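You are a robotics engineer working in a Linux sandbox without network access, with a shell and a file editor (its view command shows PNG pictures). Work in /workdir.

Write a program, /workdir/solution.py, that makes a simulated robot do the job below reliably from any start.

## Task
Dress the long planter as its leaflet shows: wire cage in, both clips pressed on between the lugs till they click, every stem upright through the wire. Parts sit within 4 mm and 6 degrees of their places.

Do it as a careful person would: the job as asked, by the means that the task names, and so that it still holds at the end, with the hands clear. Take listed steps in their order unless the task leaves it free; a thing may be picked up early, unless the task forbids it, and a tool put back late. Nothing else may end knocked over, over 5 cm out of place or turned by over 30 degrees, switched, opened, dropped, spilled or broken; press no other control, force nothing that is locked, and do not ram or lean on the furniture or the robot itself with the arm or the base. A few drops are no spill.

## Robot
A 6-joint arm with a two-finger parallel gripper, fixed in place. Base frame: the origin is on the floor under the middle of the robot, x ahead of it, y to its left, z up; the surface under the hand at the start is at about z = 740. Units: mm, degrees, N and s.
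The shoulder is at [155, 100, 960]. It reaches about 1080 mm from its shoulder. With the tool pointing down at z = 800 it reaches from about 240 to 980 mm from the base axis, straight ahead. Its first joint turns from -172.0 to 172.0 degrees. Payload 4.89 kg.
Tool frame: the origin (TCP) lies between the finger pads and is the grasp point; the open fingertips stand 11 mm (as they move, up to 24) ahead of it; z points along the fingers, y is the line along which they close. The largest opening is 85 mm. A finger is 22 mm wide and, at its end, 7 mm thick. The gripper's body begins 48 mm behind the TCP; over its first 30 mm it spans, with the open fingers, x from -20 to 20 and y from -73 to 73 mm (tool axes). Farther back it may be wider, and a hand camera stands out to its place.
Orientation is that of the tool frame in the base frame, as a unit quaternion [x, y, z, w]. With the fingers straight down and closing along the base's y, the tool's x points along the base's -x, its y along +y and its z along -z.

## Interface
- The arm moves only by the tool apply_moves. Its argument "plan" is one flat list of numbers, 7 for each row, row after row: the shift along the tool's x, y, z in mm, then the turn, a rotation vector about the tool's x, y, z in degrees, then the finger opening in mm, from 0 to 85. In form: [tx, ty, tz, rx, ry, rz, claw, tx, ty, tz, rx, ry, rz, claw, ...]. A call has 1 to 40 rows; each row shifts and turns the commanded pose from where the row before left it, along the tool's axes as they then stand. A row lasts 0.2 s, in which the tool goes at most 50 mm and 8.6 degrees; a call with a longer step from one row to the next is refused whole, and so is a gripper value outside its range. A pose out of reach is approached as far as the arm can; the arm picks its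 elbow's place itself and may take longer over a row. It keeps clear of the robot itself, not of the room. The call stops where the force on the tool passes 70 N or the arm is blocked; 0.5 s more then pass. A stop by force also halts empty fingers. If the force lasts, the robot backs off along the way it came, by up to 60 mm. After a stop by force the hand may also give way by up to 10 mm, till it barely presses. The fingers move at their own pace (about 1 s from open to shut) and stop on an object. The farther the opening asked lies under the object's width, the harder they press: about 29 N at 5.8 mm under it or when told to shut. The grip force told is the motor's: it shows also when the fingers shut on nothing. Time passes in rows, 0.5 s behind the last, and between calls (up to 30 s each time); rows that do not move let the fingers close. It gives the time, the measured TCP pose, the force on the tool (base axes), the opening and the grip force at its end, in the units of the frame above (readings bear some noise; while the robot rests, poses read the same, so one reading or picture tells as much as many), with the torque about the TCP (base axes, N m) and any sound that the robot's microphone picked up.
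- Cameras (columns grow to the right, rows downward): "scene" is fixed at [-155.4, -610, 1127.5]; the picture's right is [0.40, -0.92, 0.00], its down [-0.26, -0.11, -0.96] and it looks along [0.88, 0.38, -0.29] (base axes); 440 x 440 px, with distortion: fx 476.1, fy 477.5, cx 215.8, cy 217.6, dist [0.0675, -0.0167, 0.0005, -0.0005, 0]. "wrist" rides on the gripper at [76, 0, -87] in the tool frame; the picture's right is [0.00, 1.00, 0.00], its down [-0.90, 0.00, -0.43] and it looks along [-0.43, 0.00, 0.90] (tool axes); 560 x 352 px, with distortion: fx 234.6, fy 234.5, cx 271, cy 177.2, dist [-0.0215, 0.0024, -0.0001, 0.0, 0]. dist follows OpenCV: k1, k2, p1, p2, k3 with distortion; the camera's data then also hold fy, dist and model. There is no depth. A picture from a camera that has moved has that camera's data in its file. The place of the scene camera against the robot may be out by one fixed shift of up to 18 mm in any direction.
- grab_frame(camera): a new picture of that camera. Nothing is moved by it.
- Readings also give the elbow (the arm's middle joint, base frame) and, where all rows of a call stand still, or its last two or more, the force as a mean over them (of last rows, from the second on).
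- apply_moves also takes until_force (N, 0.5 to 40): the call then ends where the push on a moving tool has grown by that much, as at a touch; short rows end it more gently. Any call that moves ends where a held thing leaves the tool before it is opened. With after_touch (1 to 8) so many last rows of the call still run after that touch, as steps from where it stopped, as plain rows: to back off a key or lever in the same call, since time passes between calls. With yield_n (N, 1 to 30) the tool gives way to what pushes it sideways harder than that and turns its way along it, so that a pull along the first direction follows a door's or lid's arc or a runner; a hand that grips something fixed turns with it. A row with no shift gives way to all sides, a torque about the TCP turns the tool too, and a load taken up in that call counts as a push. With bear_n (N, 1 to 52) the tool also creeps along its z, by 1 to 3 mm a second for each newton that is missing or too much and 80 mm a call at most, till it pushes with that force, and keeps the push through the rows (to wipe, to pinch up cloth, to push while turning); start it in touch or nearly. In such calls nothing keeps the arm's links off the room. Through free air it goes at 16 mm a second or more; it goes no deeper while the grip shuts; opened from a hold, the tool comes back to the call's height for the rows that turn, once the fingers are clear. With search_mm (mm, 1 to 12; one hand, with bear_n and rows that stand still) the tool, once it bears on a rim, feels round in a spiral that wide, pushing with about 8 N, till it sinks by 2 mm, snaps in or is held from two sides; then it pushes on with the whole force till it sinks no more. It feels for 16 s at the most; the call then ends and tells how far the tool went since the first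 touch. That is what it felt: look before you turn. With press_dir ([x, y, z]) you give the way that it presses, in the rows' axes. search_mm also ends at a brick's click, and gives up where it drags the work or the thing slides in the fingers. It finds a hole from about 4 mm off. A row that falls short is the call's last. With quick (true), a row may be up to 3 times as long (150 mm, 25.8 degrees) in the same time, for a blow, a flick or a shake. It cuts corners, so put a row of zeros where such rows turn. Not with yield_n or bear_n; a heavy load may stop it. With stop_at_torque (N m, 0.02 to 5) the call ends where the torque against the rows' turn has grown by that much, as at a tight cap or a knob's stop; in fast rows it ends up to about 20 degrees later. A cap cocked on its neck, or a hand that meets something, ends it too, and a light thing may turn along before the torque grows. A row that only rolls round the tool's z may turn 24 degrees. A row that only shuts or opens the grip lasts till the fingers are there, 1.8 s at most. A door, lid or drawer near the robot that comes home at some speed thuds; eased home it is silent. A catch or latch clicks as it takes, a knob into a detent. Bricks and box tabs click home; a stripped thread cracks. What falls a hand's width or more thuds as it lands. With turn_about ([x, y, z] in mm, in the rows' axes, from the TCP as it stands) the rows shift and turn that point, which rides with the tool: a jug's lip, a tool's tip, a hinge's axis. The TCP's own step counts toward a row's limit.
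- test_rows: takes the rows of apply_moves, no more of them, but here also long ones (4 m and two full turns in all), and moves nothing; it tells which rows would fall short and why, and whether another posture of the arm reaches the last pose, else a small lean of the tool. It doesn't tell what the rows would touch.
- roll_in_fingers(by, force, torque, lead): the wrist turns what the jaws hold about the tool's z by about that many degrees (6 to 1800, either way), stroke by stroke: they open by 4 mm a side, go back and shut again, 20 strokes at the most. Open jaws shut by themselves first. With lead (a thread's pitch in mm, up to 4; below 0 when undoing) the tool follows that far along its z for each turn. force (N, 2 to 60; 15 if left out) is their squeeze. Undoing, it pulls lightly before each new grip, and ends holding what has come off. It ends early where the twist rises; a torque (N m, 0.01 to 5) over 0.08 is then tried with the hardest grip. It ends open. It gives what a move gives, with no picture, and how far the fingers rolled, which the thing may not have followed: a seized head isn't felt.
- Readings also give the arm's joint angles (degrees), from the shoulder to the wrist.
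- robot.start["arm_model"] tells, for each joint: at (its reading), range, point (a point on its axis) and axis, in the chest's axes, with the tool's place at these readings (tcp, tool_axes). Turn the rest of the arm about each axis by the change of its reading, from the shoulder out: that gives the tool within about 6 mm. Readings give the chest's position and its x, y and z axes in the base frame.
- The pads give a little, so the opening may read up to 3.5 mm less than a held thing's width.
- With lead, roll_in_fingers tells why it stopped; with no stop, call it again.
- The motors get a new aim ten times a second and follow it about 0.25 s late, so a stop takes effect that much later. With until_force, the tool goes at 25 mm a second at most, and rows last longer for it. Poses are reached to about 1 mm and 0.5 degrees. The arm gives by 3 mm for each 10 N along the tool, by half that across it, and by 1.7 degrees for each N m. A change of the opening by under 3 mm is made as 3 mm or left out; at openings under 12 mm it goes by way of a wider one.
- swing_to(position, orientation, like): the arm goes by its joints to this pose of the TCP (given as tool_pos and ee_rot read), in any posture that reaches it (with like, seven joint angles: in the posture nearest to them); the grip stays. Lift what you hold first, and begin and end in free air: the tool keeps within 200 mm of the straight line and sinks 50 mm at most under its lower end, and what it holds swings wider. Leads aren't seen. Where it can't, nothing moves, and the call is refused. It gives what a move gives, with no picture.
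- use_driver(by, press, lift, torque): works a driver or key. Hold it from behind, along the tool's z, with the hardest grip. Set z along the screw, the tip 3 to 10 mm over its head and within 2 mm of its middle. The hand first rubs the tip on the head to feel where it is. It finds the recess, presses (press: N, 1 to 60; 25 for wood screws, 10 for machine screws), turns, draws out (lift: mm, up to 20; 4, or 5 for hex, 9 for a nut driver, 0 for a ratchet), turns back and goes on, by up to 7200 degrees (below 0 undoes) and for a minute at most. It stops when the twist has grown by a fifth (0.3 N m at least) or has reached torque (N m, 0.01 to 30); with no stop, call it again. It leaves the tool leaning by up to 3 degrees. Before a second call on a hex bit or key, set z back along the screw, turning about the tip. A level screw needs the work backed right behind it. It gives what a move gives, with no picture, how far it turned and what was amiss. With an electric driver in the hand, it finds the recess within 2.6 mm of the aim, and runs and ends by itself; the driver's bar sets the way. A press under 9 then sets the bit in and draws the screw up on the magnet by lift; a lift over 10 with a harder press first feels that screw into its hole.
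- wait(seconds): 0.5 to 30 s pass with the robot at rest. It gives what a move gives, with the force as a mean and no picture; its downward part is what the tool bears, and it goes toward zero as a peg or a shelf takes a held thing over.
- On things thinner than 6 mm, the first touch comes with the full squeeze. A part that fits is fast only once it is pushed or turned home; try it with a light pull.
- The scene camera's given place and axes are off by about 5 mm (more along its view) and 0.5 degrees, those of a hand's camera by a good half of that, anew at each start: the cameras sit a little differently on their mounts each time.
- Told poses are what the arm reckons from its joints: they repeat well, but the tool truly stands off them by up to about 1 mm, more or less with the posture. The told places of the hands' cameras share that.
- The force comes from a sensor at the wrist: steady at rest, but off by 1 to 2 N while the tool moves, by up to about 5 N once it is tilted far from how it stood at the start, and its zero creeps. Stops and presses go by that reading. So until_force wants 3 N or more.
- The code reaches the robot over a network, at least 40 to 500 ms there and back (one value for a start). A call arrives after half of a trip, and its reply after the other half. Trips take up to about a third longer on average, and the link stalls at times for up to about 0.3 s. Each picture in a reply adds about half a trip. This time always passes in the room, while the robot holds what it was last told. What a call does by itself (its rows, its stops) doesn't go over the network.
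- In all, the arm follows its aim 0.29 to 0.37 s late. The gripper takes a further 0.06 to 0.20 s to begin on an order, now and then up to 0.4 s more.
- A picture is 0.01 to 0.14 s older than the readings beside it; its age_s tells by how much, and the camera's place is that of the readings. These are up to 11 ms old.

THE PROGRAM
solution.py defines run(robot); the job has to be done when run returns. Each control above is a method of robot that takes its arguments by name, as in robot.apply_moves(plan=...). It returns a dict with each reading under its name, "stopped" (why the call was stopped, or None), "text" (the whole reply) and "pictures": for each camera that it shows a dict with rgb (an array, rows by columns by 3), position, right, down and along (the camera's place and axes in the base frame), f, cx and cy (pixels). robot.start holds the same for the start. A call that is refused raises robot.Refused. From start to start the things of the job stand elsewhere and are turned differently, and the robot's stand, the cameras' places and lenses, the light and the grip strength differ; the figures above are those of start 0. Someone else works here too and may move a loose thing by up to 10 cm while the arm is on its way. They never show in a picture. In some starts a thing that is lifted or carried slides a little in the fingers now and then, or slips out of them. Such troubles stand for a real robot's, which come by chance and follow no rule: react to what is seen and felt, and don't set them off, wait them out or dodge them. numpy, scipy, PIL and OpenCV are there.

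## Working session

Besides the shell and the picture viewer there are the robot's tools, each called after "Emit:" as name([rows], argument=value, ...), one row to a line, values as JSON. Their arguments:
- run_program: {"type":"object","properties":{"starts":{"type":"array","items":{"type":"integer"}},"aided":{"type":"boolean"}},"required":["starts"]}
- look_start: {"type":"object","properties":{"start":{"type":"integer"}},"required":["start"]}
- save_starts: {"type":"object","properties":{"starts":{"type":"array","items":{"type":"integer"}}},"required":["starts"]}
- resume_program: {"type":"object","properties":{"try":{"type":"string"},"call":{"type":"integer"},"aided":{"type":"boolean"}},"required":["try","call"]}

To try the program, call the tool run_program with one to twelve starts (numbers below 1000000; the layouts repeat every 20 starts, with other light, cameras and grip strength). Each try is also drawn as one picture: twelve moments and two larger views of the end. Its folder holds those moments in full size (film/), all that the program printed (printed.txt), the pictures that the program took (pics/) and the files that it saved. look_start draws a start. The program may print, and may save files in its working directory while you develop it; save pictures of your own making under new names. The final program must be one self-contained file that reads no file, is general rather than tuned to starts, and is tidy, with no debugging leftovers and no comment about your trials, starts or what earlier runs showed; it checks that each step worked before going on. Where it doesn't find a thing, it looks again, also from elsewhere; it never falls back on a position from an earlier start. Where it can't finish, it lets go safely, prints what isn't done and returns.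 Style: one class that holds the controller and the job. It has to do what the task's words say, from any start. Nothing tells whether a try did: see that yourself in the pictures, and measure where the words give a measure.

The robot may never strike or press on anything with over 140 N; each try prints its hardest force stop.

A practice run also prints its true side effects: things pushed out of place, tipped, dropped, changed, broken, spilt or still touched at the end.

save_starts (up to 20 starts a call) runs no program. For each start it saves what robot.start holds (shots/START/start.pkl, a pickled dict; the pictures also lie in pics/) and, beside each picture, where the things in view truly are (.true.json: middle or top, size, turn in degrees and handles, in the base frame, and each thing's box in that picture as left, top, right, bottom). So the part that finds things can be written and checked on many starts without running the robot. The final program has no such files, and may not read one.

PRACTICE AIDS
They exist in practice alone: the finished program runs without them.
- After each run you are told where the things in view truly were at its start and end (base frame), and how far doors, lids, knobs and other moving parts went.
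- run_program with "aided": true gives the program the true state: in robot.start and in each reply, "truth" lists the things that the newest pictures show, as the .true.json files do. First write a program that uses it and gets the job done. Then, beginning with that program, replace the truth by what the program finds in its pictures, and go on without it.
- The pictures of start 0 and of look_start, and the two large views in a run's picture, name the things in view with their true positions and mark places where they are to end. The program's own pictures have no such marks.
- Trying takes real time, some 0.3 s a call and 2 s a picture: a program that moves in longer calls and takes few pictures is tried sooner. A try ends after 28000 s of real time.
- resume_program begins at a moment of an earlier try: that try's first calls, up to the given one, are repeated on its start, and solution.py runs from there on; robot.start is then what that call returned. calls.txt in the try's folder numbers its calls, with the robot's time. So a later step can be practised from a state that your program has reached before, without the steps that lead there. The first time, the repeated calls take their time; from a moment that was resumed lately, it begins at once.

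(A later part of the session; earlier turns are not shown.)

```bash
cd /workdir && cat src/70_fit.py src/80_plant.py src/90_run.py
```

```text
    # ------------------------------------------------------------------ the cage and the clips

    def sightings(self, name):
        """Likely places of a part on the bench, from one overview after another."""
        part = OUTLINES[name]
        for overview in self.overviews():
            for score, frame in self.search_outline(overview, part.layer, part.half, BENCH_Z + part.top, part.contrast, 4):
                if score > part.rough and (name != "clip" or not self.over_planter(frame[:3, 3])):
                    yield facing_away(frame)

    def find(self, name, match, expected=None):
        """Looks for a part where it is expected, then all over the bench. Gives its pose and a view from close by."""
        for frame in itertools.chain([] if expected is None else [expected], self.sightings(name)):
            view = self.look(carry(frame, UP * OUTLINES[name].top), BENCH_HEADING, 0)
            fitted, score = self.fit_flat(match, [view], frame, 8, 3)
            print("find", name, "%.2f %.1f" % (score, distance(fitted, frame)))  # debug
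            if score > OUTLINES[name].sure:
                return fitted, view
        raise RuntimeError(f"the {name} is not to be found")

    def learn_camera(self):
        """Calibrates the camera on the cage."""
        for cage in self.sightings("cage"):
            views = [self.look(carry(cage, UP * CAGE_DECKS[1]), BENCH_HEADING + roll, slant, 250)
                     for roll, slant in ((0, 0), (0, -20), (-90, 10), (0, 40), (90, 10))]
            cage = self.calibrate(views, cage)
            if min(self.cage_match([view], cage, 0.7) for view in views) > OUTLINES["cage"].sure:
                self.spare = cage
                return
            self.mount_error = np.eye(4)
        raise RuntimeError("the cage is not to be found")

    def locate_planter(self):
        """Finds the planter anew, and with it all that is in it."""
        before = self.planter
        self.planter, view = self.find("planter", self.planter_match, before)
        if self.cage is not None:
            moved = self.planter @ inv(before)
            self.cage = self.fit_flat(self.cage_match, [view], moved @ self.cage, 4, 1.5)[0]
            for stem in self.stems:
                stem.pose = moved @ stem.pose if stem.cell else stem.pose

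    def cage_in_place(self, views):
        """Whether the pictures show the cage where it was in the planter. Refines its pose."""
        cage, score = self.fit_flat(self.cage_match, views, self.cage)
        there = score > 0.12 and distance(cage, self.cage) < 3 and self.planter_match(views, self.planter, 1.2) > 0.25
        print("[%.2f %.1f %.2f]" % (score, distance(cage, self.cage), self.planter_match(views, self.planter, 1.2)), end=" ")  # debug
        if there:
            shift = inv(self.cage) @ cage
            self.cage = self.cage @ flat(*shift[:3, 3] * 0.6, bearing(shift[:3, 0]) * 0.6)
        return there

    def pick_up(self, name, match, frame, tool, width):
        """Takes a part with the tool at this pose, after a last look at it."""
        self.opening = width + 18
        self.travel(shifted(tool, UP * 80))
        if match([self.snap()], frame, 1.2) < OUTLINES[name].sure:
            raise RuntimeError(f"the {name} has moved")
        if self.feel([tool], 20, 6):
            raise RuntimeError(f"something is in the way of the {name}")
        hold = inv(self.tool) @ frame
        hold[1, 3] = 0.0
        self.grip(0)
        if abs(self.gap - width) > 4:
            raise RuntimeError(f"the fingers missed the {name}")
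        self.held = SimpleNamespace(hold=hold, underside=[corner for corner, _ in rectangle(OUTLINES[name].half, 0)], home=frame)

    def bring(self, frame):
        """The tool's pose that brings the held thing to this one."""
        return frame @ inv(self.held.hold)

    def height_over(self, frame):
        return (inv(frame) @ self.tool @ self.held.hold)[2, 3]

    def let_go(self):
        self.grip(min(self.gap + 15, 85))
        self.move(self.tool @ pose(-UP * 25), pace=15)
        self.move(shifted(self.tool, UP * 55))

    def gauge_cage(self, view):
        """Finds how the cage hangs in the fingers."""
        grip = pose(UP * HANDLE_TOP)
        start = self.tool @ self.held.hold @ grip

        def match(step, blur):
            return self.cage_match([view], start @ nudge(step) @ inv(grip), blur)

        def refined(step):
            for blur in (1.5, 0.7):
                step = step + self.climb(lambda s: 100 * match(step + s, blur), (1, 1, 1, 0.5, 0.5, 0.5))
            return step

        trials = itertools.product([0], (-4, 0, 4), range(0, -10, -2), range(-10, 11, 2), (-4, 0, 4), [0])
        starts = np.array([np.zeros(6), *sorted(trials, key=lambda trial: match(trial, 1.5))[-6:]])
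        step = max(map(refined, starts), key=lambda step: match(step, 0.7))
        print("cage hold", step, "%.2f" % match(step, 0.7))  # debug
        if match(step, 0.7) < 0.35 or np.abs(step[3:]).max() > 10:
            raise RuntimeError("the cage hangs askew")
        self.held.hold = inv(self.tool) @ start @ nudge(step) @ inv(grip)

    def set_cage(self):
        """Sets the cage in the middle of the planter. Its place on the bench serves as a free spot from then on."""
        self.locate_planter()
        self.spare = self.find("cage", self.cage_match)[0]
        self.pick_up("cage", self.cage_match, self.spare, self.spare @ pointing_down(UP * CAGE_GRIP, 90), CAGE_WIDTH)
        seat = self.planter @ pose(UP * PLANTER_FLOOR)
        self.travel(self.bring(shifted(seat, UP * (PLANTER_RIM + 22))))
        for _ in range(2):
            view = self.snap()
            planter, score = self.fit_flat(self.planter_match, [view], self.planter)
            print("planter %.2f %.1f" % (score, distance(planter, self.planter)))  # debug
            if score < 0.35 or distance(planter, self.planter) > 2.5:
                raise RuntimeError("the planter has moved")
            self.gauge_cage(view)
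            self.move(self.bring(shifted(seat, UP * (PLANTER_RIM + 4))), pace=15)
            if not self.feel([self.bring(shifted(seat, UP * 5))], 4, 4):
                self.feel([self.bring(shifted(seat, -UP * 3))], 1, 4)
            print("cage z %.1f" % self.height_over(seat))  # debug
            if self.height_over(seat) < 3.5:
                break
            self.move(self.bring(shifted(seat, UP * (PLANTER_RIM + 22))), pace=15)
        else:
            raise RuntimeError("the cage does not go in")
        self.let_go()
        self.cage = seat
        self.locate_planter()
        if self.cage_match([self.snap()], self.cage, 0.7) < 0.12:
            raise RuntimeError("the cage does not sit in the planter")
        print("cage", (inv(self.planter) @ self.cage)[:3, 3])  # debug

    def take_clip(self):
        """Takes a clip by its block, lengthwise, from the side that leaves the hand more room."""
        def tool_for(frame):
            return frame @ pointing_down(UP * CLIP_GRIP, 90, 20) @ pose(-UP * (self.fingertip(CLIP_WIDTH) - 3))

        def worth(frame):
            room = self.clearance(tool_for(frame), self.hand_points(round(CLIP_WIDTH) + 18), self.obstacles())
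            return min(room, 10) - abs(self.roll_of(tool_for(frame))) / 100 - 99 * (not self.in_reach(tool_for(frame)))

        clip = self.find("clip", self.clip_match)[0]
        clip = max((clip, clip @ flat(0, 0, 0, 180)), key=worth)
        self.pick_up("clip", self.clip_match, clip, tool_for(clip), CLIP_WIDTH)

    def set_clip(self, side):
        """Feels a clip in between its lugs and presses it home."""
        self.locate_planter()
        self.take_clip()
        seat = self.planter @ flat(side * CLIP_X, 0, CLIP_SEAT, -90 * side)
        self.travel(self.bring(shifted(seat, UP * 30)))
        if not self.cage_in_place([self.snap()]):
            raise RuntimeError("the planter has moved")
        clicks = self.clicks
        for x, y in sorted(itertools.product((0, 1.2, -1.2, 2.4, -2.4), repeat=2), key=np.linalg.norm)[:21]:
            self.move(self.bring(seat @ pose((x, y, 16))), pace=10)
            self.feel([self.bring(seat @ pose((x, y, -3)))], 1, 4)
            print("(%g,%g) %.1f" % (x, y, self.height_over(seat)), end=" ")  # debug
            if self.height_over(seat) < 7.5:
                break
        else:
            raise RuntimeError("the clip does not go in between the lugs")
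        for force in (28, 40):
            if self.clicks == clicks:
                self.feel([shifted(self.tool, -UP * 20)], 1, force)
                print("pressed", self.clicks - clicks, "%.1f" % self.height_over(seat), np.array(self.reply["force"]))  # debug
        # A clip that resists a light pull is home, though its click was not heard.
        pressed = self.tool
        if self.clicks == clicks:
            if not self.feel([shifted(pressed, UP * 20)], 1, 3):
                raise RuntimeError("the clip does not click")
            self.move(pressed, pace=2)
        self.let_go()
        self.clipped.append(side)

    # ------------------------------------------------------------------ planting

    def survey_stems(self):
        """Finds the stems that wait at either end of the planter. While some are lacking, it looks again from elsewhere."""
        self.stems = [stem for stem in self.stems if stem.cell]
        for swing, end in itertools.product((0, 20, -20), (1, -1)):
            middle = carry(BENCH, (np.mean(BENCH_X) + 15, np.mean(BENCH_Y) + 220 * end, 860))
            views = [self.look(middle, BENCH_HEADING + end * (roll + swing), slant, 290)
                     for roll, slant in ((10, 40), (50, 45), (90, 50))]
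            for stem in sorted(self.stems_in(views, middle), key=lambda stem: -stem.score):
                if all(distance(stem.pose @ pose(UP * 80), other.pose @ pose(UP * 80)) > 25 for other in self.stems):
                    self.stems.append(stem)
            if all(sum(stem.kind == kind for stem in self.stems) >= len(cells) for kind, cells in LEAFLET):
                break
        print("stems", "".join(stem.kind[0] for stem in self.stems))  # debug

    def note_stands(self):
        """Takes the stands to lie round the feet of the stems at either end."""
        for end in (1, -1):
            feet = [stem.pose[:2, 3] for stem in self.stems if end * (inv(self.planter) @ stem.pose)[0, 3] > 0]
            if feet:
                centre, size, yaw = cv2.minAreaRect(np.float32(feet))
                self.stands.append((*centre, BENCH_Z + STAND_TOP, np.radians(yaw), *(np.array(size) / 2 + STAND_MARGIN), 0))

    def waiting(self, kind):
        return [stem for stem in self.stems if stem.kind == kind and not stem.cell]

    def next_stem(self, kind, cell):
        """A waiting stem of this kind, freshly measured, and the grasp for it."""
        for surveyed in (False, True):
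            if surveyed:
                self.survey_stems()
            if self.waiting(kind):
                stem, grasp, _ = self.choose(self.waiting(kind), self.drawn_out, lambda stem: self.let_in(kind, cell))
                if self.measure_stem(stem):
                    return stem, grasp
        raise RuntimeError(f"no {kind} stem is to be found")

    def take_stem(self, stem, grasp, stages):
        """Takes a stem by its shaft and leads it through the stages. Gives the side from which the hand holds it."""
        way = self.way_for(stages, self.hold_for(*grasp), stem)
        print(stem.kind[0], grasp[0], "room %.0f" % way.room, end=" ")  # debug
        stem.missed.append(grasp)
        self.reaches += 1
        self.opening = PARTED
        self.travel(way.leaving[-1])
        if self.feel(way.leaving[-2:1:-1], 20, 6):
            raise RuntimeError("something is in the way of the stem")
        if not self.feel(way.leaving[1::-1], 4, 6):
            hold = inv(self.tool) @ standing(stem.pose[:3, 3], stem.pose[:3, 2], way.side)
            self.grip(0)
            if abs(self.gap - STEM_WIDTH) < 2:
                stem.missed.pop()
                self.stems = [other for other in self.stems if other is not stem]
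                self.held = SimpleNamespace(hold=hold, underside=[(0, 0, 0)], home=None,
                                            grip=carry(hold, UP * grasp[1]) * (1, 0, 1))
                self.move(*way.carrying[1:], pace=8 if stem.cell else 15)
                return way.side
        print("gap", self.gap)  # debug
        self.grip(PARTED)
        self.move(*way.leaving[1:], pace=15)
        raise RuntimeError("the fingers missed the stem")

    def foot_rating(self, view, feet, grip):
        """How much the picture looks like the dark end of a shaft that runs from the grip to each of these feet."""
        axes = unit(grip - feet)
        points = feet[..., None, :] + axes[..., None, :] * np.arange(4, 30, 3)[:, None]
        reach = self.project(view, points)[1] * (STEM_RADIUS + 1) + 1
        left, on, right = self.across(view, "red", 1.5, points, axes[..., None, :], reach)
        pixels = self.project(view, feet)[0]
        way = unit(self.project(view, feet + axes)[0] - pixels)
        beyond, within = self.sample(view, "red", 1.0, np.stack([pixels - way, pixels + way]))
        return np.mean((left + right) / 2 - on, -1) + beyond - within

    def gauge_stem(self):
        """Finds the held stem's foot: how low it is by a touch on the free spot, and where from a picture."""
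        spot = self.spare @ pose((0, -25, 0))
        over = self.way_for([spot @ pose(UP * 20)], self.held.hold).carrying[0]
        self.travel(over)
        if not self.feel([shifted(over, -UP * 14)], 4, 3) and not self.feel([shifted(over, -UP * 40)], 0.6, 3):
            raise RuntimeError("the stem is not in the fingers")
        before = self.held.hold
        touched = self.tool @ before
        touched[2, 3] = BENCH_Z - 0.4
        foot = carry(inv(self.tool), touched[:3, 3])
        self.move(shifted(self.tool, UP * 10), pace=5)
        view, grip = self.snap(), carry(self.tool, self.held.grip)
        level = flat(*carry(self.tool, foot), bearing((self.tool @ before)[:3, 0]))
        offsets = np.dstack([*np.mgrid[-40:40.1:0.25, -6:6.1:0.25], np.zeros((321, 49))])
        ratings = self.foot_rating(view, carry(level, offsets), grip)
        if ratings.max() < 0.3:
            raise RuntimeError("the stem's foot is not to be seen")
        offset = offsets[np.unravel_index(ratings.argmax(), ratings.shape)] + (FOOT_BLUR, 0, 0)
        print("gauge %.1f" % ratings.max(), offset[:2], "%.1f" % (foot - before[:3, 3])[2], end=" ")  # debug
        # Where the stem has not slid, the picture and the measure before the grasp are equally good.
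        if abs(offset[0]) < 3:
            offset[0] /= 2
        foot = carry(level, offset)
        self.held.hold = inv(self.tool) @ standing(foot, grip - foot, bearing(level[:3, 0]))

    def lower_stem(self, stem, cell, stages, side):
        """Leads the held stem down its stages without touching the wire, and lets go just over the floor.

        If something is in the way, it goes back up instead. Tells whether the stem is in.
        """
        carrying, leaving = self.ways(stages, self.held.hold, side)
        if any(tool is None for tool in carrying + leaving):
            raise RuntimeError("the cell is out of reach")
        if not self.feel(carrying[:0:-1] + [shifted(carrying[0], UP * 4)], 3, 4):
            self.feel([shifted(carrying[0], UP * 0.3)], 0.6, 3)
        print((inv(self.cage) @ self.tool @ self.held.hold)[:3, 3] - (inv(self.cage) @ self.at_rest(cell))[:3, 3], end=" ")  # debug
        if self.height_over(self.cage) > 4:
            way_up = self.ways(self.let_in(stem.kind, cell), self.held.hold, side)[0]
            self.move(*[tool for tool in way_up if tool is not None and tool[2, 3] > self.tool[2, 3] + 3], pace=8)
            return False
        self.grip(PARTED)
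        stem.pose, stem.cell = self.at_rest(cell, 3.5), cell
        self.stems.append(stem)
        self.move(*leaving[1:], pace=15)
        return True

    def set_stem(self, stem, cell):
        """Brings the held stem into its cell."""
        for tries in range(3):
            self.gauge_stem()
            way = self.way_for(self.let_in(stem.kind, cell), self.held.hold)
            self.travel(way.carrying[-1])
            there = self.cage_in_place([self.snap()])
            print("room %.0f" % way.room, "%d/%d" % self.passing_lean(stem.kind, cell), end=" ")  # debug
            if not there and not tries:
                self.locate_planter()
            elif self.lower_stem(stem, cell, self.let_in(stem.kind, cell), way.side):
                return
        raise RuntimeError("the stem does not go through the wire")

    def reset_stem(self, stem):
        """Sets a planted stem anew, if the hand has room: within its cell, or by way of the open if it is in another."""
        cell = stem.cell
        in_cell = np.allclose(self.cell_of(stem), cell)
        stages = self.drawn_out(stem)[:-4 if in_cell else None]
        _, grasp, room = self.choose([stem], lambda _: stages, lambda _: self.let_in(stem.kind, cell)[:2 if in_cell else None])
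        print("reset", in_cell, "%.0f" % room, end=" ")  # debug
        if room < -2:
            return False
        side = self.take_stem(stem, grasp, stages)
        if not (in_cell and self.lower_stem(stem, cell, self.let_in(stem.kind, cell)[:2], side)):
            self.set_stem(stem, cell)
        return True

    def stands_well(self, stem, share):
        """Whether a planted stem is seen upright in its cell, within this share of what is allowed."""
        def well():
            foot = (inv(self.cage) @ stem.pose)[:2, 3]
            return np.linalg.norm(foot - stem.cell) < share * MOST_OFF and tilt(stem.pose) < share * MOST_TILT

        views = self.measure_stem(stem, well)
        if not views:
            self.stems = [other for other in self.stems if other is not stem]
            raise RuntimeError("the stem is not in its cell")
        self.cage_in_place(views)
        print("=>", stem.kind[0], len(views), (inv(self.cage) @ stem.pose)[:2, 3] - stem.cell, "%.1f" % tilt(stem.pose), "%d" % bearing((inv(self.cage) @ stem.pose)[:3, 2]), well())  # debug
        return well()

    def plant(self, kind, cell, share):
        """Sees to it that a stem stands in the cell, and sets it anew till it stands well. Tells whether it does."""
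        stem = next((stem for stem in self.stems if stem.cell == cell), None)
        if stem is None:
            stem, grasp = self.next_stem(kind, cell)
            self.take_stem(stem, grasp, self.drawn_out(stem))
            self.set_stem(stem, cell)
        for resets in range(3):
            if self.stands_well(stem, share):
                return True
            if resets == 2 or not self.reset_stem(stem):
                return False

    # ------------------------------------------------------------------ the job

    def put_down(self):
        """Frees the hand: a part goes back to where it was taken, and a stem is laid on the free spot."""
        if self.held and self.gap > 2:
            home = self.held.home
            if home is None:
                home = self.spare @ pose((-70, 0, STEM_RADIUS), turn((0, 81, 0)) @ turn(UP * 180))
            self.travel(self.bring(shifted(home, UP * 30)))
            self.feel([self.bring(shifted(home, -UP * 5))], 2, 3)
        if self.opening == 0:
            self.let_go()

    def persist(self, name, step, *arguments):
        """Tries a step till it has worked, a few times at most. Tells whether it has."""
        for _ in range(4):
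            try:
                return step(*arguments) is not False
            except (RuntimeError, self.robot.Refused) as trouble:
                print(f"{name}: {trouble}")
            try:
                self.put_down()
            except (RuntimeError, self.robot.Refused):
                self.grip(self.gap + 15)
        return False

    def places(self):
        """The kinds and cells in the leaflet's order, from the end nearer to the easel, while there is most room."""
        side = np.sign(heading(BENCH_HEADING) @ self.planter[:3, 0]) or 1.0
        return [(kind, (side * x + 0.0, y)) for kind, cells in LEAFLET for x, y in cells]

    def take_stock(self):
        self.survey_stems()
        self.note_stands()

    def dress(self):
        """Goes through the leaflet, then over the stems again till none has had to be touched. Gives what is not done."""
        steps = [("finding the cage", self.learn_camera), ("setting the cage in", self.set_cage),
                 ("finding the stems", self.take_stock),
                 ("the first clip", lambda: self.set_clip(1)), ("the second clip", lambda: self.set_clip(-1)),
                 ("finding the planter", self.locate_planter)]
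        for index, (name, step) in enumerate(steps):
            if not self.persist(name, step):
                return [name for name, _ in steps[index:]] + ["all stems"]
        for share in (0.85, 0.97, 0.97):
            reaches, undone = self.reaches, []
            for kind, cell in self.places():
                name = f"the {kind} stem at {cell[0]:g}, {cell[1]:g}"
                if self.reply["time_s"] > PATIENCE or not self.persist(name, self.plant, kind, cell, share):
                    undone.append(name)
            if self.reaches == reaches:
                break
        return undone

    def run(self):
        undone = self.dress()
        self.persist("clearing the hand", lambda: self.move(shifted(self.raised(self.tool), UP * 50)))
        print(f"Not done: {'; '.join(undone)}." if undone else "The planter is dressed.")


def run(robot):
    PlanterDresser(robot).run()
```

```bash
cd /workdir && cat build.sh dev/wrap.py dev/lg.py dev/ed.py; cat dev/t34.py dev/t33.py dev/t11.py; ls runs | tail -30
```

```text
cd /workdir; cat src/*.py > solution.py; [ "$1" = final ] || cat dev/wrap.py >> solution.py; python3 -m py_compile solution.py


import pickle, sys, traceback, time
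CAP = 700
class Enough(BaseException): pass
class Spy:
    def __init__(s, robot):
        s.r = robot; s.start = robot.start; s.Refused = robot.Refused; s.log = []; s.job = None; s.t0 = time.time()
    def __getattr__(s, name):
        def call(**k):
            if len(s.log) >= CAP or time.time() - s.t0 > 2700: raise Enough()
            d = getattr(s.r, name)(**k)
            f = sys._getframe(1); names = []
            while f and f.f_code.co_name != 'run': names.append(f.f_code.co_name); f = f.f_back
            e = {x: d.get(x) for x in ('stopped', 'time_s', 'tool_pos', 'ee_rot', 'force', 'wrist_torque', 'finger_gap', 'truth')}
            e.update(n=len(s.log) + 1, call=name, where='<'.join(names), heard=[x for x in d['text'].split('\n') if 'heard' in x], opts={a: b for a, b in k.items() if a != 'plan'}, real=time.time() - s.t0)
            j = s.job
            if j: e['state'] = pickle.dumps({k: getattr(j, k) for k in 'mount_error planter cage spare stems stands clipped tool aim gap opening held'.split()})
            s.log.append(e)
            return d
        return call
def run(robot):
    import builtins, io
    np.set_printoptions(suppress=True, precision=1, linewidth=200)
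    spy = Spy(robot); job = PlanterDresser(spy); spy.job = job
    out = io.StringIO(); globals()['print'] = lambda *a, **k: builtins.print(*a, **k, file=out)
    try: job.run()
    except Enough: print('CAP')
    except Exception: print(traceback.format_exc()[-700:])
    finally:
        pickle.dump(spy.log, open('log.pkl', 'wb')); open('out.txt', 'w').write(out.getvalue())
        builtins.print(out.getvalue().strip().split('\n')[-1][-200:], len(spy.log), 'calls', job.reply['time_s'], 'cpu %.0f real %.0f' % (time.process_time(), time.time() - spy.t0))
exec(open('/workdir/dev/h.py').read())
import json
from PIL import Image
@functools.cache
def LOG(r): return pickle.load(open(f'/workdir/runs/{r}/log.pkl','rb'))
def toolof(e): return pose(e['tool_pos'],Rotation.from_quat(e['ee_rot']).as_matrix())
@functools.cache
def PICS(r):
    fs=sorted(glob.glob(f'/workdir/runs/{r}/pics/*_wrist.png'),key=lambda f:int(f.split('/')[-1].split('_')[0])); ns=[e['n'] for e in LOG(r) if e['call']=='grab_frame']
    return dict(zip(ns,fs[len(fs)-len(ns):]))
def pic(r,n):
    f=PICS(r)[n]
    d=json.load(open(f[:-3]+'json')); d['rgb']=np.array(Image.open(f).convert('RGB')); return d
def state(e):
    j=blank(); j.wires=j.cage_wires(); j.__dict__.update(pickle.loads(e['state'])); return j
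def sheet(ims,cols,path='/workdir/v/a.png'):
    ims=list(ims); ims+= [np.zeros_like(ims[0])]*(-len(ims)%cols)
    cv2.imwrite(path,np.vstack([np.hstack(ims[i:i+cols]) for i in range(0,len(ims),cols)]))
def label(im,t):
    im=np.ascontiguousarray(im); cv2.putText(im,t,(4,14),0,.5,(0,255,255),1,cv2.LINE_AA); return im
def show(items,sc=1,cols=3,crop=None):
    o=[]
    for r,n in items:
        im=pic(r,n)['rgb'][...,::-1]
        if crop: im=im[crop[1]:crop[3],crop[0]:crop[2]]
        o.append(label(cv2.resize(im,None,fx=sc,fy=sc,interpolation=cv2.INTER_CUBIC),f'{r} {n}'))
    sheet(o,cols)
def dump(r,a=0,b=9999,what=None):
    for e in LOG(r):
        if a<=e['n']<=b:
            o='%3d %-38s'%(e['n'],e['where'].replace('attempt<','').replace('move<','')[:38])
            if e['tool_pos']:
                T=toolof(e); o+=' uvz %6.1f %6.1f %6.1f r%4.0f s%3.0f F%s g%.1f %s %s'%(*carry(inv(BENCH),T[:3,3]),PlanterDresser.roll_of(T),180-tilt(T),np.round(e['force']).astype(int),e['finger_gap'],(e['stopped'] or '')[:60],''.join(e['heard']))
            if what and e['truth']:
                o+=' '+' '.join('%s y%d t%d'%(np.round(carry(inv(BENCH),t['centre'])).astype(int),t['yaw'],t['tilt']) for t in e['truth'] if what in t['name'])
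            print(o)
if __name__=='__main__' and len(sys.argv)>1 and sys.argv[0].endswith('lg.py'):
    a=sys.argv
    if a[1]=='d': dump(a[2],int(a[3]),int(a[4]),a[5] if len(a)>5 else None)
    if a[1]=='s': show([(x.split(':')[0],int(n)) for x in a[2].split() for n in x.split(':')[1].split(',')],float(a[3]),int(a[4]),eval(a[5]) if len(a)>5 else None)
def sub(p,a,b):
    p='/workdir/src/'+[f for f in __import__('os').listdir('/workdir/src') if f.startswith(str(p))][0]
    s=open(p).read(); assert s.count(a)==1,(p,a,s.count(a)); open(p,'w').write(s.replace(a,b))
exec(open('/workdir/dev/pl.py').read())
from multiprocessing import Pool
D=pickle.load(open('/workdir/dev/eps.pkl','rb'))
def one(d):
    j=state(d); st=[s for s in j.stems if s.cell==d['cell']][0]; V=[j.make_view(pic(d['r'],n)) for n in d['ns']]; out=[]
    for k in sorted({2,min(len(V),4)}):
        ok=j.refit_stem(st,V[:k],6); P=inv(j.cage)@st.pose
        out.append((ok,P[:2,3]-st.cell,tilt(P),carry(inv(j.cage),d['t']['centre'])[:2]-carry(P,UP*HC[st.kind])[:2],j.debug))
    return out
with Pool(2) as p: R=p.map(one,D,8)
pickle.dump(R,open('/tmp/R.pkl','wb'))
for kind in HEADS:
    S=[(d,r) for d,r in zip(D,R) if d['kind']==kind]; ok=[(d,r[-1]) for d,r in S if r[-1][0]]
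    e=np.array([r[2]-d['t']['tilt'] for d,r in ok]); c=np.array([r[3] for d,r in ok])
    print(kind,len(S),'ok2',sum(r[0][0] for d,r in S),'ok',len(ok),'tilt err %.2f sd %.2f'%(e.mean(),e.std()),'>1.5:',(abs(e)>1.5).sum(),'centre',c.mean(0),c.std(0))
for d,r in zip(D,R):
    r=r[-1]
    if not r[0] or abs(r[2]-d['t']['tilt'])>1.6 or (np.linalg.norm(r[1])>3.9 and d['t']['tilt']<6): print(d['r'],d['ns'][0],len(d['ns']),d['kind'][0],'%g,%g'%d['cell'],'true',d['t']['tilt'],r[0],r[1],'%.1f'%r[2],r[3],r[4][0])
exec(open('/workdir/dev/pl.py').read())
# dataset of measure_stem episodes with the stem under study
def cellof(j,tools):
    best=None
    for st in j.stems:
        p=carry(st.pose,UP*j.bare_heights(st).mean()); d=0
        for T in tools:
            c=carry(inv(T@MOUNT),p); d+=np.linalg.norm(c[:2]/c[2]-(0,-.2))
        if best is None or d<best[0]: best=(d,st)
    return best[1]
D=[]
for r in sorted(x.split('/')[-1] for x in glob.glob('/workdir/runs/022*'))+['020_start4','020_start15','020_start8']:
    L=LOG(r)[:700 if r[:3]=='022' else 640]; eps=[]; cur=[]
    for i,e in enumerate(L):
        if e['where'].startswith('snap<measure_stem<stands_well'):
            if cur and (np.abs(state(L[cur[-1]]).cage-state(e).cage).max()>0 or len(cur)==5): eps.append(cur); cur=[]
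            cur.append(i)
        elif 'stands_well' not in e['where'] and cur: eps.append(cur); cur=[]
    for ep in eps:
        if len(ep)<2: continue
        j=state(L[ep[0]]); st=cellof(j,[toolof(L[i-1]) for i in ep])
        if not st.cell: continue
        t=None
        for i in ep: t=t or near(L[i],st.kind,carry(j.cage,(*st.cell,HC[st.kind])))
        if t: D.append(dict(r=r,ns=[i+1 for i in ep],state=L[ep[0]]['state'],cell=st.cell,kind=st.kind,t=t))
pickle.dump(D,open('/workdir/dev/eps.pkl','wb')); print(len(D))
exec(open('/workdir/dev/t14.py').read())
rng=np.random.default_rng(0)
for s in map(int,sys.argv[1].split(',')):
    j,T=world(s,rng); t0=time.time(); py=bearing(j.planter[:3,0])
    o=''
    for i,(k,cell) in enumerate(j.places()):
        if not j.waiting(k): o+=' no '+k; continue
        st,g,_=j.choose(j.waiting(k),j.drawn_out,lambda s:j.let_in(k,cell)); h=j.hold_for(*g)
        a=j.approach(j.drawn_out(st),h,j.obstacles(st))
        j.stems=[w for w in j.stems if w is not st]
        b=j.approach(j.let_in(k,cell),h,j.obstacles()); pl=j.passing_lean(k,cell); st.pose=j.at_rest(cell,3.5); st.cell=cell; j.stems.append(st)
        stg=j.drawn_out(st)[:-4]; r=j.choose([st],lambda _:stg)[2]
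        if min(a.room,b.room,r)<5 or len(sys.argv)>2: o+=' %d%s%d:%.0f/%.0f/%.0f(%d/%d)'%(i,k[0],g[0],a.room,b.room,r,*pl)
    o+='\n   end '+' '.join('%s%.0f'%(st.kind[0],j.choose([st],lambda _:j.drawn_out(st)[:-4])[2]) for st in j.stems if st.cell)
    print(s,'%.0fs'%(time.time()-t0),'u%d y%d'%(carry(inv(BENCH),j.planter[:3,3])[0],wrap(py+135)),o,flush=True)
015_start0
015_start3
015_start7
016_start0
016_start3
016_start6
016_start8
017_start0
018_start0
019_start0
019_start15
019_start4
019_start8
020_start0
020_start15
020_start4
020_start8
021_start8
022_start20
022_start21
022_start22
022_start23
022_start24
022_start25
022_start26
022_start27
022_start28
022_start29
022_start30
022_start31
```

```bash
cd /workdir && for s in 23 25 29; do echo == $s; head -c 900 runs/022_start$s/out.txt; echo; python3 dev/lg.py d 022_start$s 1 700 clip | grep -n -m1 -B4 -A3 held | cut -c1-260; done; cat dev/h.py dev/pl.py
```

```text
== 23
find planter 0.60 2.7
find cage 0.51 1.6
planter 0.57 0.7
cage hold [-0.8  0.7 -0.7  0.3  0.1 -0. ] 0.67
cage z -0.2
find planter 0.69 0.3
cage [ 0.1 -0.5  5.5]
stems dwsrwrrrswwoo
find planter 0.68 0.1
find clip 0.65 0.6
the first clip: the arm was stopped: stopped in row 7: the held thing left the tool; the commanded pose is now the measured one
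find planter 0.67 0.2
find clip 0.58 0.8
[0.60 0.1 0.61] (0,0) 4.4 pressed 1 1.8 [-1.4  2.5  1.2]
find planter 0.67 0.2
find clip 0.67 5.5
[0.55 0.1 0.52] (0,0) 1.4 pressed 1 0.1 [-2.9  0.3  2.8]
find planter 0.78 2.0
d 45 room 24 gauge 1.3 [ 2.8 -0.8] -0.4 [0.42 0.3 0.53] room 17 0/0 [0.1 1.5 0.3] [0.37 0.5 0.72] => d 2 [-0.6 -1.3] 3.0 -107 True
o 45 room 21 gauge 1.3 [ 1.  -0.2] -0.3 [0.38 0.5 0.53] room 15 0/4 [-0.4 -1.   0.4] [0.34 0.3 0.68] => o 2 [-2.  -2.6] 2.0 -63 True
o 45 room 10 gauge 1.3 [ 0.8 -1. ] -0.6 [0.38 0.3 0.70] room 6 120/8
60- 60 travel<pick_up<take_clip<set_clip<<lam uvz  460.2  431.5  862.2 r  -2 s 20 F[0 0 0] g46.4   [466 431 756] y-48 t0
61- 61 snap<pick_up<take_clip<set_clip<<lambd [466 431 756] y-48 t0
62- 62 feel<pick_up<take_clip<set_clip<<lambd uvz  459.4  432.0  782.5 r  -2 s 20 F[0 1 0] g46.4   [466 431 756] y-48 t0
63- 63 grip<pick_up<take_clip<set_clip<<lambd uvz  459.3  432.0  782.6 r  -2 s 20 F[0 1 0] g28.0   [467 431 756] y-48 t0
64: 64 travel<set_clip<<lambda><persist<dress uvz  467.5  421.9 1007.5 r  -5 s 20 F[1 1 0] g0.0 stopped in row 7: the held thing left the tool; the commande heard: thud [465 430 756] y-59 t0
65- 65 grip<let_go<put_down<persist<dress     uvz  467.8  422.0 1007.5 r  -5 s 20 F[0 1 0] g14.8   [465 430 756] y-59 t0
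66- 66 let_go<put_down<persist<dress          uvz  459.4  422.4 1030.9 r  -5 s 20 F[0 1 0] g14.8   [465 430 756] y-59 t0
67- 67 let_go<put_down<persist<dress          uvz  459.3  422.4 1085.9 r  -5 s 20 F[ 0  1 -1] g14.8   [465 430 756] y-59 t0
== 25
find planter 0.68 3.7
find cage 0.38 1.4
planter 0.55 0.4
cage hold [-0.6 -0.8  0.4  0.1  0.   0.3] 0.59
cage z 1.2
find planter 0.73 0.7
cage [-0.1 -0.1  5.5]
stems sdwrwrooswrwr
find planter 0.73 0.4
find clip 0.64 3.3
the first clip: the arm was stopped: stopped in row 10: the held thing left the tool; the commanded pose is now the measured one
find planter 0.73 0.2
find clip 0.62 3.1
[0.56 0.5 0.57] (0,0) 13.2 (0,1.2) 4.0 pressed 1 2.6 [-1.   0.1  1.4]
find planter 0.73 0.2
find clip 0.18 6.7
find clip 0.35 4.5
find clip 0.39 3.5
find clip 0.18 4.6
find clip 0.38 8.4
find clip 0.10 23.5
find clip 0.35 8.4
find clip 0.14 13.0
find clip 0.34 13.4
find clip 0.17 4.5
the second clip: the clip is not to be found
find planter 0.72 0.4
find clip 0.18 5.7
find clip 0.36 5.3
find clip 0.34 5.7
find clip 0.37 6.1
find clip 0.17 7.1
find clip 0.34 10.8
find clip 0.15 32.5
find clip 0.12 10.5
fi
54- 54 travel<pick_up<take_clip<set_clip<<lam uvz  463.9  443.2  862.7 r   6 s 20 F[ 0 -1  0] g46.4   [470 444 756] y-38 t0
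55- 55 snap<pick_up<take_clip<set_clip<<lambd [470 444 756] y-38 t0
56- 56 feel<pick_up<take_clip<set_clip<<lambd uvz  463.6  443.3  783.0 r   6 s 20 F[ 1 -1  0] g46.4   [470 444 756] y-38 t0
57- 57 grip<pick_up<take_clip<set_clip<<lambd uvz  463.6  443.3  783.1 r   7 s 20 F[ 0 -1  2] g28.0   [470 444 757] y-38 t0
58: 58 travel<set_clip<<lambda><persist<dress uvz  512.2  359.1 1008.5 r -19 s 20 F[1 0 0] g0.0 stopped in row 10: the held thing left the tool; the command heard: thud, thud, thud [173 443 123] y-46 t24
59- 59 grip<let_go<put_down<persist<dress     uvz  512.2  359.2 1008.6 r -19 s 20 F[1 0 0] g14.8   [304 430   7] y71 t90
60- 60 let_go<put_down<persist<dress          uvz  503.8  362.0 1032.1 r -19 s 20 F[ 0 -1 -1] g14.8   [304 430   7] y71 t90
61- 61 let_go<put_down<persist<dress          uvz  504.1  361.7 1087.7 r -19 s 20 F[ 0 -1  0] g14.8   [304 430   7] y71 t90
== 29
find planter 0.72 2.5
find cage 0.39 1.1
planter 0.59 0.3
cage hold [ 0.4 -0.5  1.   0.4  0.2 -0. ] 0.59
cage z 2.0
find planter 0.77 0.3
cage [ 0.4 -0.7  5.5]
stems rsdwowrosrrww
find planter 0.77 0.1
find clip 0.70 0.8
the first clip: the arm was stopped: stopped in row 9: the held thing left the tool; the commanded pose is now the measured one
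find planter 0.77 0.0
find clip 0.67 4.9
[0.60 0.2 0.75] (0,0) 0.8 pressed 1 -0.5 [-2.3  3.9  3.1]
find planter 0.75 0.2
find clip 0.04 13.3
the second clip: the clip is not to be found
find planter 0.76 0.1
find clip 0.04 14.2
the second clip: the clip is not to be found
find planter 0.76 0.1
find clip 0.04 13.3
the second clip: the clip is not to be found
find planter 0.76 0.3
find clip 0.04 13.2
the second clip: the clip is not to be found
Not done: the second clip; finding the planter; all stems.

54- 54 travel<pick_up<take_clip<set_clip<<lam uvz  457.6  432.7  862.2 r   1 s 20 F[0 0 1] g46.5   [464 433 756] y-44 t0
55- 55 snap<pick_up<take_clip<set_clip<<lambd [464 433 756] y-44 t0
56- 56 feel<pick_up<take_clip<set_clip<<lambd uvz  457.7  432.4  782.8 r   1 s 20 F[0 0 0] g46.5   [464 433 756] y-44 t0
57- 57 grip<pick_up<take_clip<set_clip<<lambd uvz  457.7  432.4  782.8 r   1 s 20 F[-1  0  1] g28.0   [463 432 756] y-44 t0
58: 58 travel<set_clip<<lambda><persist<dress uvz  497.3  380.2 1007.8 r -17 s 20 F[0 0 0] g0.0 stopped in row 9: the held thing left the tool; the commande heard: thud, thud [ 67 285 146] y80 t38
59- 59 grip<let_go<put_down<persist<dress     uvz  497.4  380.0 1007.8 r -17 s 20 F[0 0 0] g14.8   [ 55 201  53] y38 t90
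60- 60 let_go<put_down<persist<dress          uvz  489.0  382.7 1031.1 r -17 s 20 F[0 0 0] g14.8   [ 55 201  53] y38 t90
61- 61 let_go<put_down<persist<dress          uvz  488.8  382.9 1086.5 r -17 s 20 F[-1  0  0] g14.8   [ 55 201  53] y38 t90
import sys,glob,pickle,time,os
sys.path.insert(0,'/workdir/dev')
src=''.join(open(f).read() for f in sorted(glob.glob('/workdir/src/*.py')))
exec(compile(src,'sol','exec'),globals())
np.set_printoptions(suppress=True,precision=2,linewidth=200)
def load(r): return pickle.load(open(r+'/shots.pkl','rb'))
def blank():
    j=PlanterDresser.__new__(PlanterDresser); j.mount_error=np.eye(4); j.clipped=[]; j.stands=[]; j.stems=[]; j.held=None; return j
def tr(p,n): return [t for t in p['truth'] if n in t['name']]
def err(F,t): return np.r_[F[:2,3]-t['centre'][:2],wrap(bearing(F[:3,0])-t['yaw'],180)]
SS=(1,2,3,4,5,6,8,9,11,13,15,19)
def draw(j,view,rgb,pts,sc=3,col=(0,0,255)):
    im=cv2.resize(np.ascontiguousarray(rgb[...,::-1]),None,fx=sc,fy=sc,interpolation=cv2.INTER_CUBIC) if rgb.shape[1]==560 else rgb
    for q in j.project(view,pts)[0].reshape(-1,2): cv2.circle(im,tuple(np.int32(((q+.5)*sc-.5)*16)),12,col,-1,cv2.LINE_AA,4)
    return im
exec(open('/workdir/dev/lg.py').read())
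HC={'dahlia':100,'orange':87.5,'sprig':100,'white':73,'red':67.5}
def near(e,kind,pt):
    c=[t for t in (e['truth'] or []) if kind in t['name']]
    if not c: return None
    t=min(c,key=lambda t:np.linalg.norm(np.array(t['centre'])-pt))
    return t if np.linalg.norm(np.array(t['centre'])-pt)<22 else None
def f2(v): return '(%4.1f,%4.1f)'%tuple(v[:2])
def table(r,most=999):
    L=LOG(r); cnt=0
    for i,e in enumerate(L):
        if e['where'].startswith('grip<set_stem'):
            j=state(e); a=L[i-1]; S=toolof(a)@j.held.hold; k=state(L[i+1]); st=k.stems[-1]; R=j.cage[:3,:3]
            c0=carry(S,UP*HC[st.kind]); t0=near(a,st.kind,c0); t1=near(e,st.kind,c0)
            m=i+2
            while m<len(L)-1 and 'stands_well' in L[m]['where'] and not (m>i+3 and L[m]['where'].count('<')!=L[m]['where'].count('<')): 
                m+=1
                if m>i+4 and L[m]['call']!='grab_frame' and len(pickle.loads(L[m]['state'])['stems']) and np.abs(state(L[m]).cage-k.cage).max()>0: break
            q=state(L[m]); s2=[s for s in q.stems if s.cell==st.cell]
            t2=near(L[i+1],st.kind,c0); cg=tr(a,'cage')
            o='%4d %s %-11s side%4d rel%s z%.1f'%(e['n'],st.kind[0],'%g,%g'%st.cell,bearing(S[:3,0]@R),f2((inv(j.cage)@S)[:2,3]-st.cell),(inv(j.cage)@S)[2,3])
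            if t0: o+=' dC%s t%d'%(f2((t0['centre']-c0)@R),t0['tilt'])
            if t2: o+=' |C%s t%d'%(f2(carry(inv(j.cage),t2['centre'])[:2]-st.cell),t2['tilt'])
            if s2: P=inv(j.cage)@s2[0].pose; o+=' |meas F%s C%s t%.1f'%(f2(P[:2,3]-st.cell),f2(carry(P,UP*HC[st.kind])[:2]-st.cell),tilt(P))
            if cg: o+=' cage%s'%f2(carry(inv(j.cage),cg[0]['centre']))
            print(o); cnt+=1
            if cnt>=most: break
if sys.argv[0].endswith('pl.py'):
    for r in sys.argv[2:]: print(r); table(r,int(sys.argv[1]))Traceback (most recent call last):
  File "/workdir/dev/lg.py", line 39, in <module>
    if a[1]=='d': dump(a[2],int(a[3]),int(a[4]),a[5] if len(a)>5 else None)
                  ~~~~^^^^^^^^^^^^^^^^^^^^^^^^^^^^^^^^^^^^^^^^^^^^^^^^^^^^^
  File "/workdir/dev/lg.py", line 36, in dump
    print(o)
    ~~~~~^^^
BrokenPipeError: [Errno 32] Broken pipe
Traceback (most recent call last):
  File "/workdir/dev/lg.py", line 39, in <module>
    if a[1]=='d': dump(a[2],int(a[3]),int(a[4]),a[5] if len(a)>5 else None)
                  ~~~~^^^^^^^^^^^^^^^^^^^^^^^^^^^^^^^^^^^^^^^^^^^^^^^^^^^^^
  File "/workdir/dev/lg.py", line 36, in dump
    print(o)
    ~~~~~^^^
BrokenPipeError: [Errno 32] Broken pipe
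```

View /workdir/start0/pics/000_scene.png

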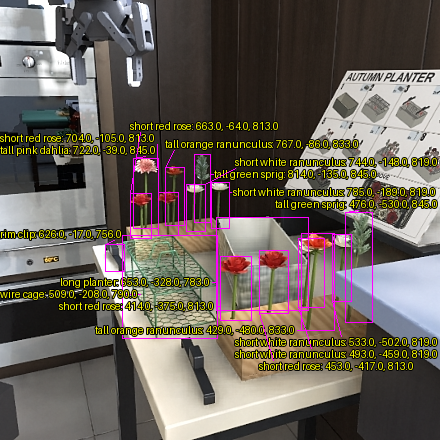

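View /workdir/start0/pics/000_wrist.png

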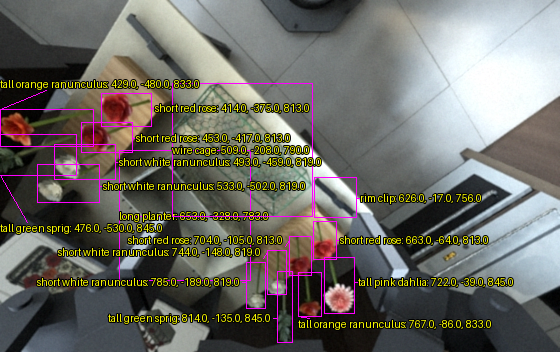

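```bash
cd /workdir && python3 dev/lg.py d 022_start23 50 90 clip | cut -c1-200 | grep snap; cat shots/0/pics/000_wrist.true.json 2>/dev/null | head -c 1500; ls shots/0 shots/0/pics
```

```text
 51 snap<look<survey_stems<take_stock<pers [466 431 756] y-48 t0
 53 snap<look<survey_stems<take_stock<pers [466 431 756] y-48 t0
 55 snap<look<find<locate_planter<set_clip [466 431 756] y-48 t0
 57 snap<look<overviews<sightings<find<tak [466 431 756] y-48 t0
 59 snap<look<find<take_clip<set_clip<<lam [466 431 756] y-48 t0
 61 snap<pick_up<take_clip<set_clip<<lambd [466 431 756] y-48 t0
 69 snap<look<find<locate_planter<set_clip [465 430 756] y-59 t0
 71 snap<look<overviews<sightings<find<tak [465 430 756] y-59 t0
 73 snap<look<find<take_clip<set_clip<<lam [465 430 756] y-59 t0
 75 snap<pick_up<take_clip<set_clip<<lambd [465 430 756] y-59 t0
 79 snap<set_clip<<lambda><persist<dress   [716 113 859] y-122 t1
 82 feel<set_clip<<lambda><persist<dress   uvz  713.8  119.6  858.9 r -78 s 20 F[-1  2  1] g28.0 stopped in row 19: the force on the tool changed by as much  heard: snap [716 113 831] y-123 t0
 87 snap<look<find<locate_planter<set_clip [716 113 831] y-123 t0
 89 snap<look<overviews<sightings<find<tak [716 113 831] y-123 t0
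{"time_s": 0.0, "things": [{"name": "long planter", "centre": [653.0, -328.0, 783.0], "size": [270.0, 130.0, 87.0], "yaw": -149.0, "tilt": 0, "foot_top_z": [740.0, 827.0], "box": [119, 150, 250, 280]}, {"name": "wire cage", "centre": [509.0, -208.0, 790.0], "size": [246.0, 101.0, 100.0], "yaw": -135.0, "tilt": 0, "foot_top_z": [740.0, 840.0], "box": [172, 83, 312, 216]}, {"name": "tall pink dahlia", "centre": [722.0, -39.0, 845.0], "size": [49.0, 47.0, 199.0], "yaw": -136.0, "tilt": 3, "foot_top_z": [744.0, 946.0], "box": [324, 257, 354, 313]}, {"name": "tall orange ranunculus", "centre": [767.0, -86.0, 833.0], "size": [37.0, 39.0, 175.0], "yaw": -136.0, "tilt": 3, "foot_top_z": [745.0, 922.0], "box": [298, 272, 321, 316]}, {"name": "tall orange ranunculus", "centre": [429.0, -480.0, 833.0], "size": [37.0, 39.0, 175.0], "yaw": -137.0, "tilt": 3, "foot_top_z": [745.0, 922.0], "box": [0, 109, 93, 146]}, {"name": "tall green sprig", "centre": [814.0, -135.0, 845.0], "size": [33.0, 32.0, 199.0], "yaw": -136.0, "tilt": 3, "foot_top_z": [745.0, 946.0], "box": [277, 271, 292, 342]}, {"name": "tall green sprig", "centre": [476.0, -530.0, 845.0], "size": [33.0, 32.0, 199.0], "yaw": -137.0, "tilt": 3, "foot_top_z": [745.0, 946.0], "box": [-21, 134, 76, 175]}, {"name": "short white ranunculus", "centre": [785.0, -189.0, 819.0], "size": [35.0, 36.0, 145.0], "yaw": -136.0, "tilt": 3, "foot_top_z": [745.0, 893.0], "box": [246, 262, 265, 308]}, {"name": "short white ranunculus", "centre": [shots/0:
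pics
start.pkl

shots/0/pics:
000_scene.json
000_scene.png
000_scene.true.json
000_wrist.json
000_wrist.png
000_wrist.true.json
```

```bash
cd /workdir && python3 dev/lg.py s "022_start23:59,61,73,75,79,87 022_start25:53,55" 1.0 2 && python3 dev/lg.py d 022_start25 50 56 | cut -c1-120
```

```text
 50 travel<look<overviews<sightings<find<t uvz  572.3  219.0 1198.5 r  -0 s  2 F[0 0 0] g62.4  
 51 snap<look<overviews<sightings<find<tak
 52 travel<look<find<take_clip<set_clip<<l uvz  523.5  440.9  984.3 r   0 s 14 F[0 0 0] g62.4  
 53 snap<look<find<take_clip<set_clip<<lam
 54 travel<pick_up<take_clip<set_clip<<lam uvz  463.9  443.2  862.7 r   6 s 20 F[ 0 -1  0] g46.4  
 55 snap<pick_up<take_clip<set_clip<<lambd
 56 feel<pick_up<take_clip<set_clip<<lambd uvz  463.6  443.3  783.0 r   6 s 20 F[ 1 -1  0] g46.4  
```

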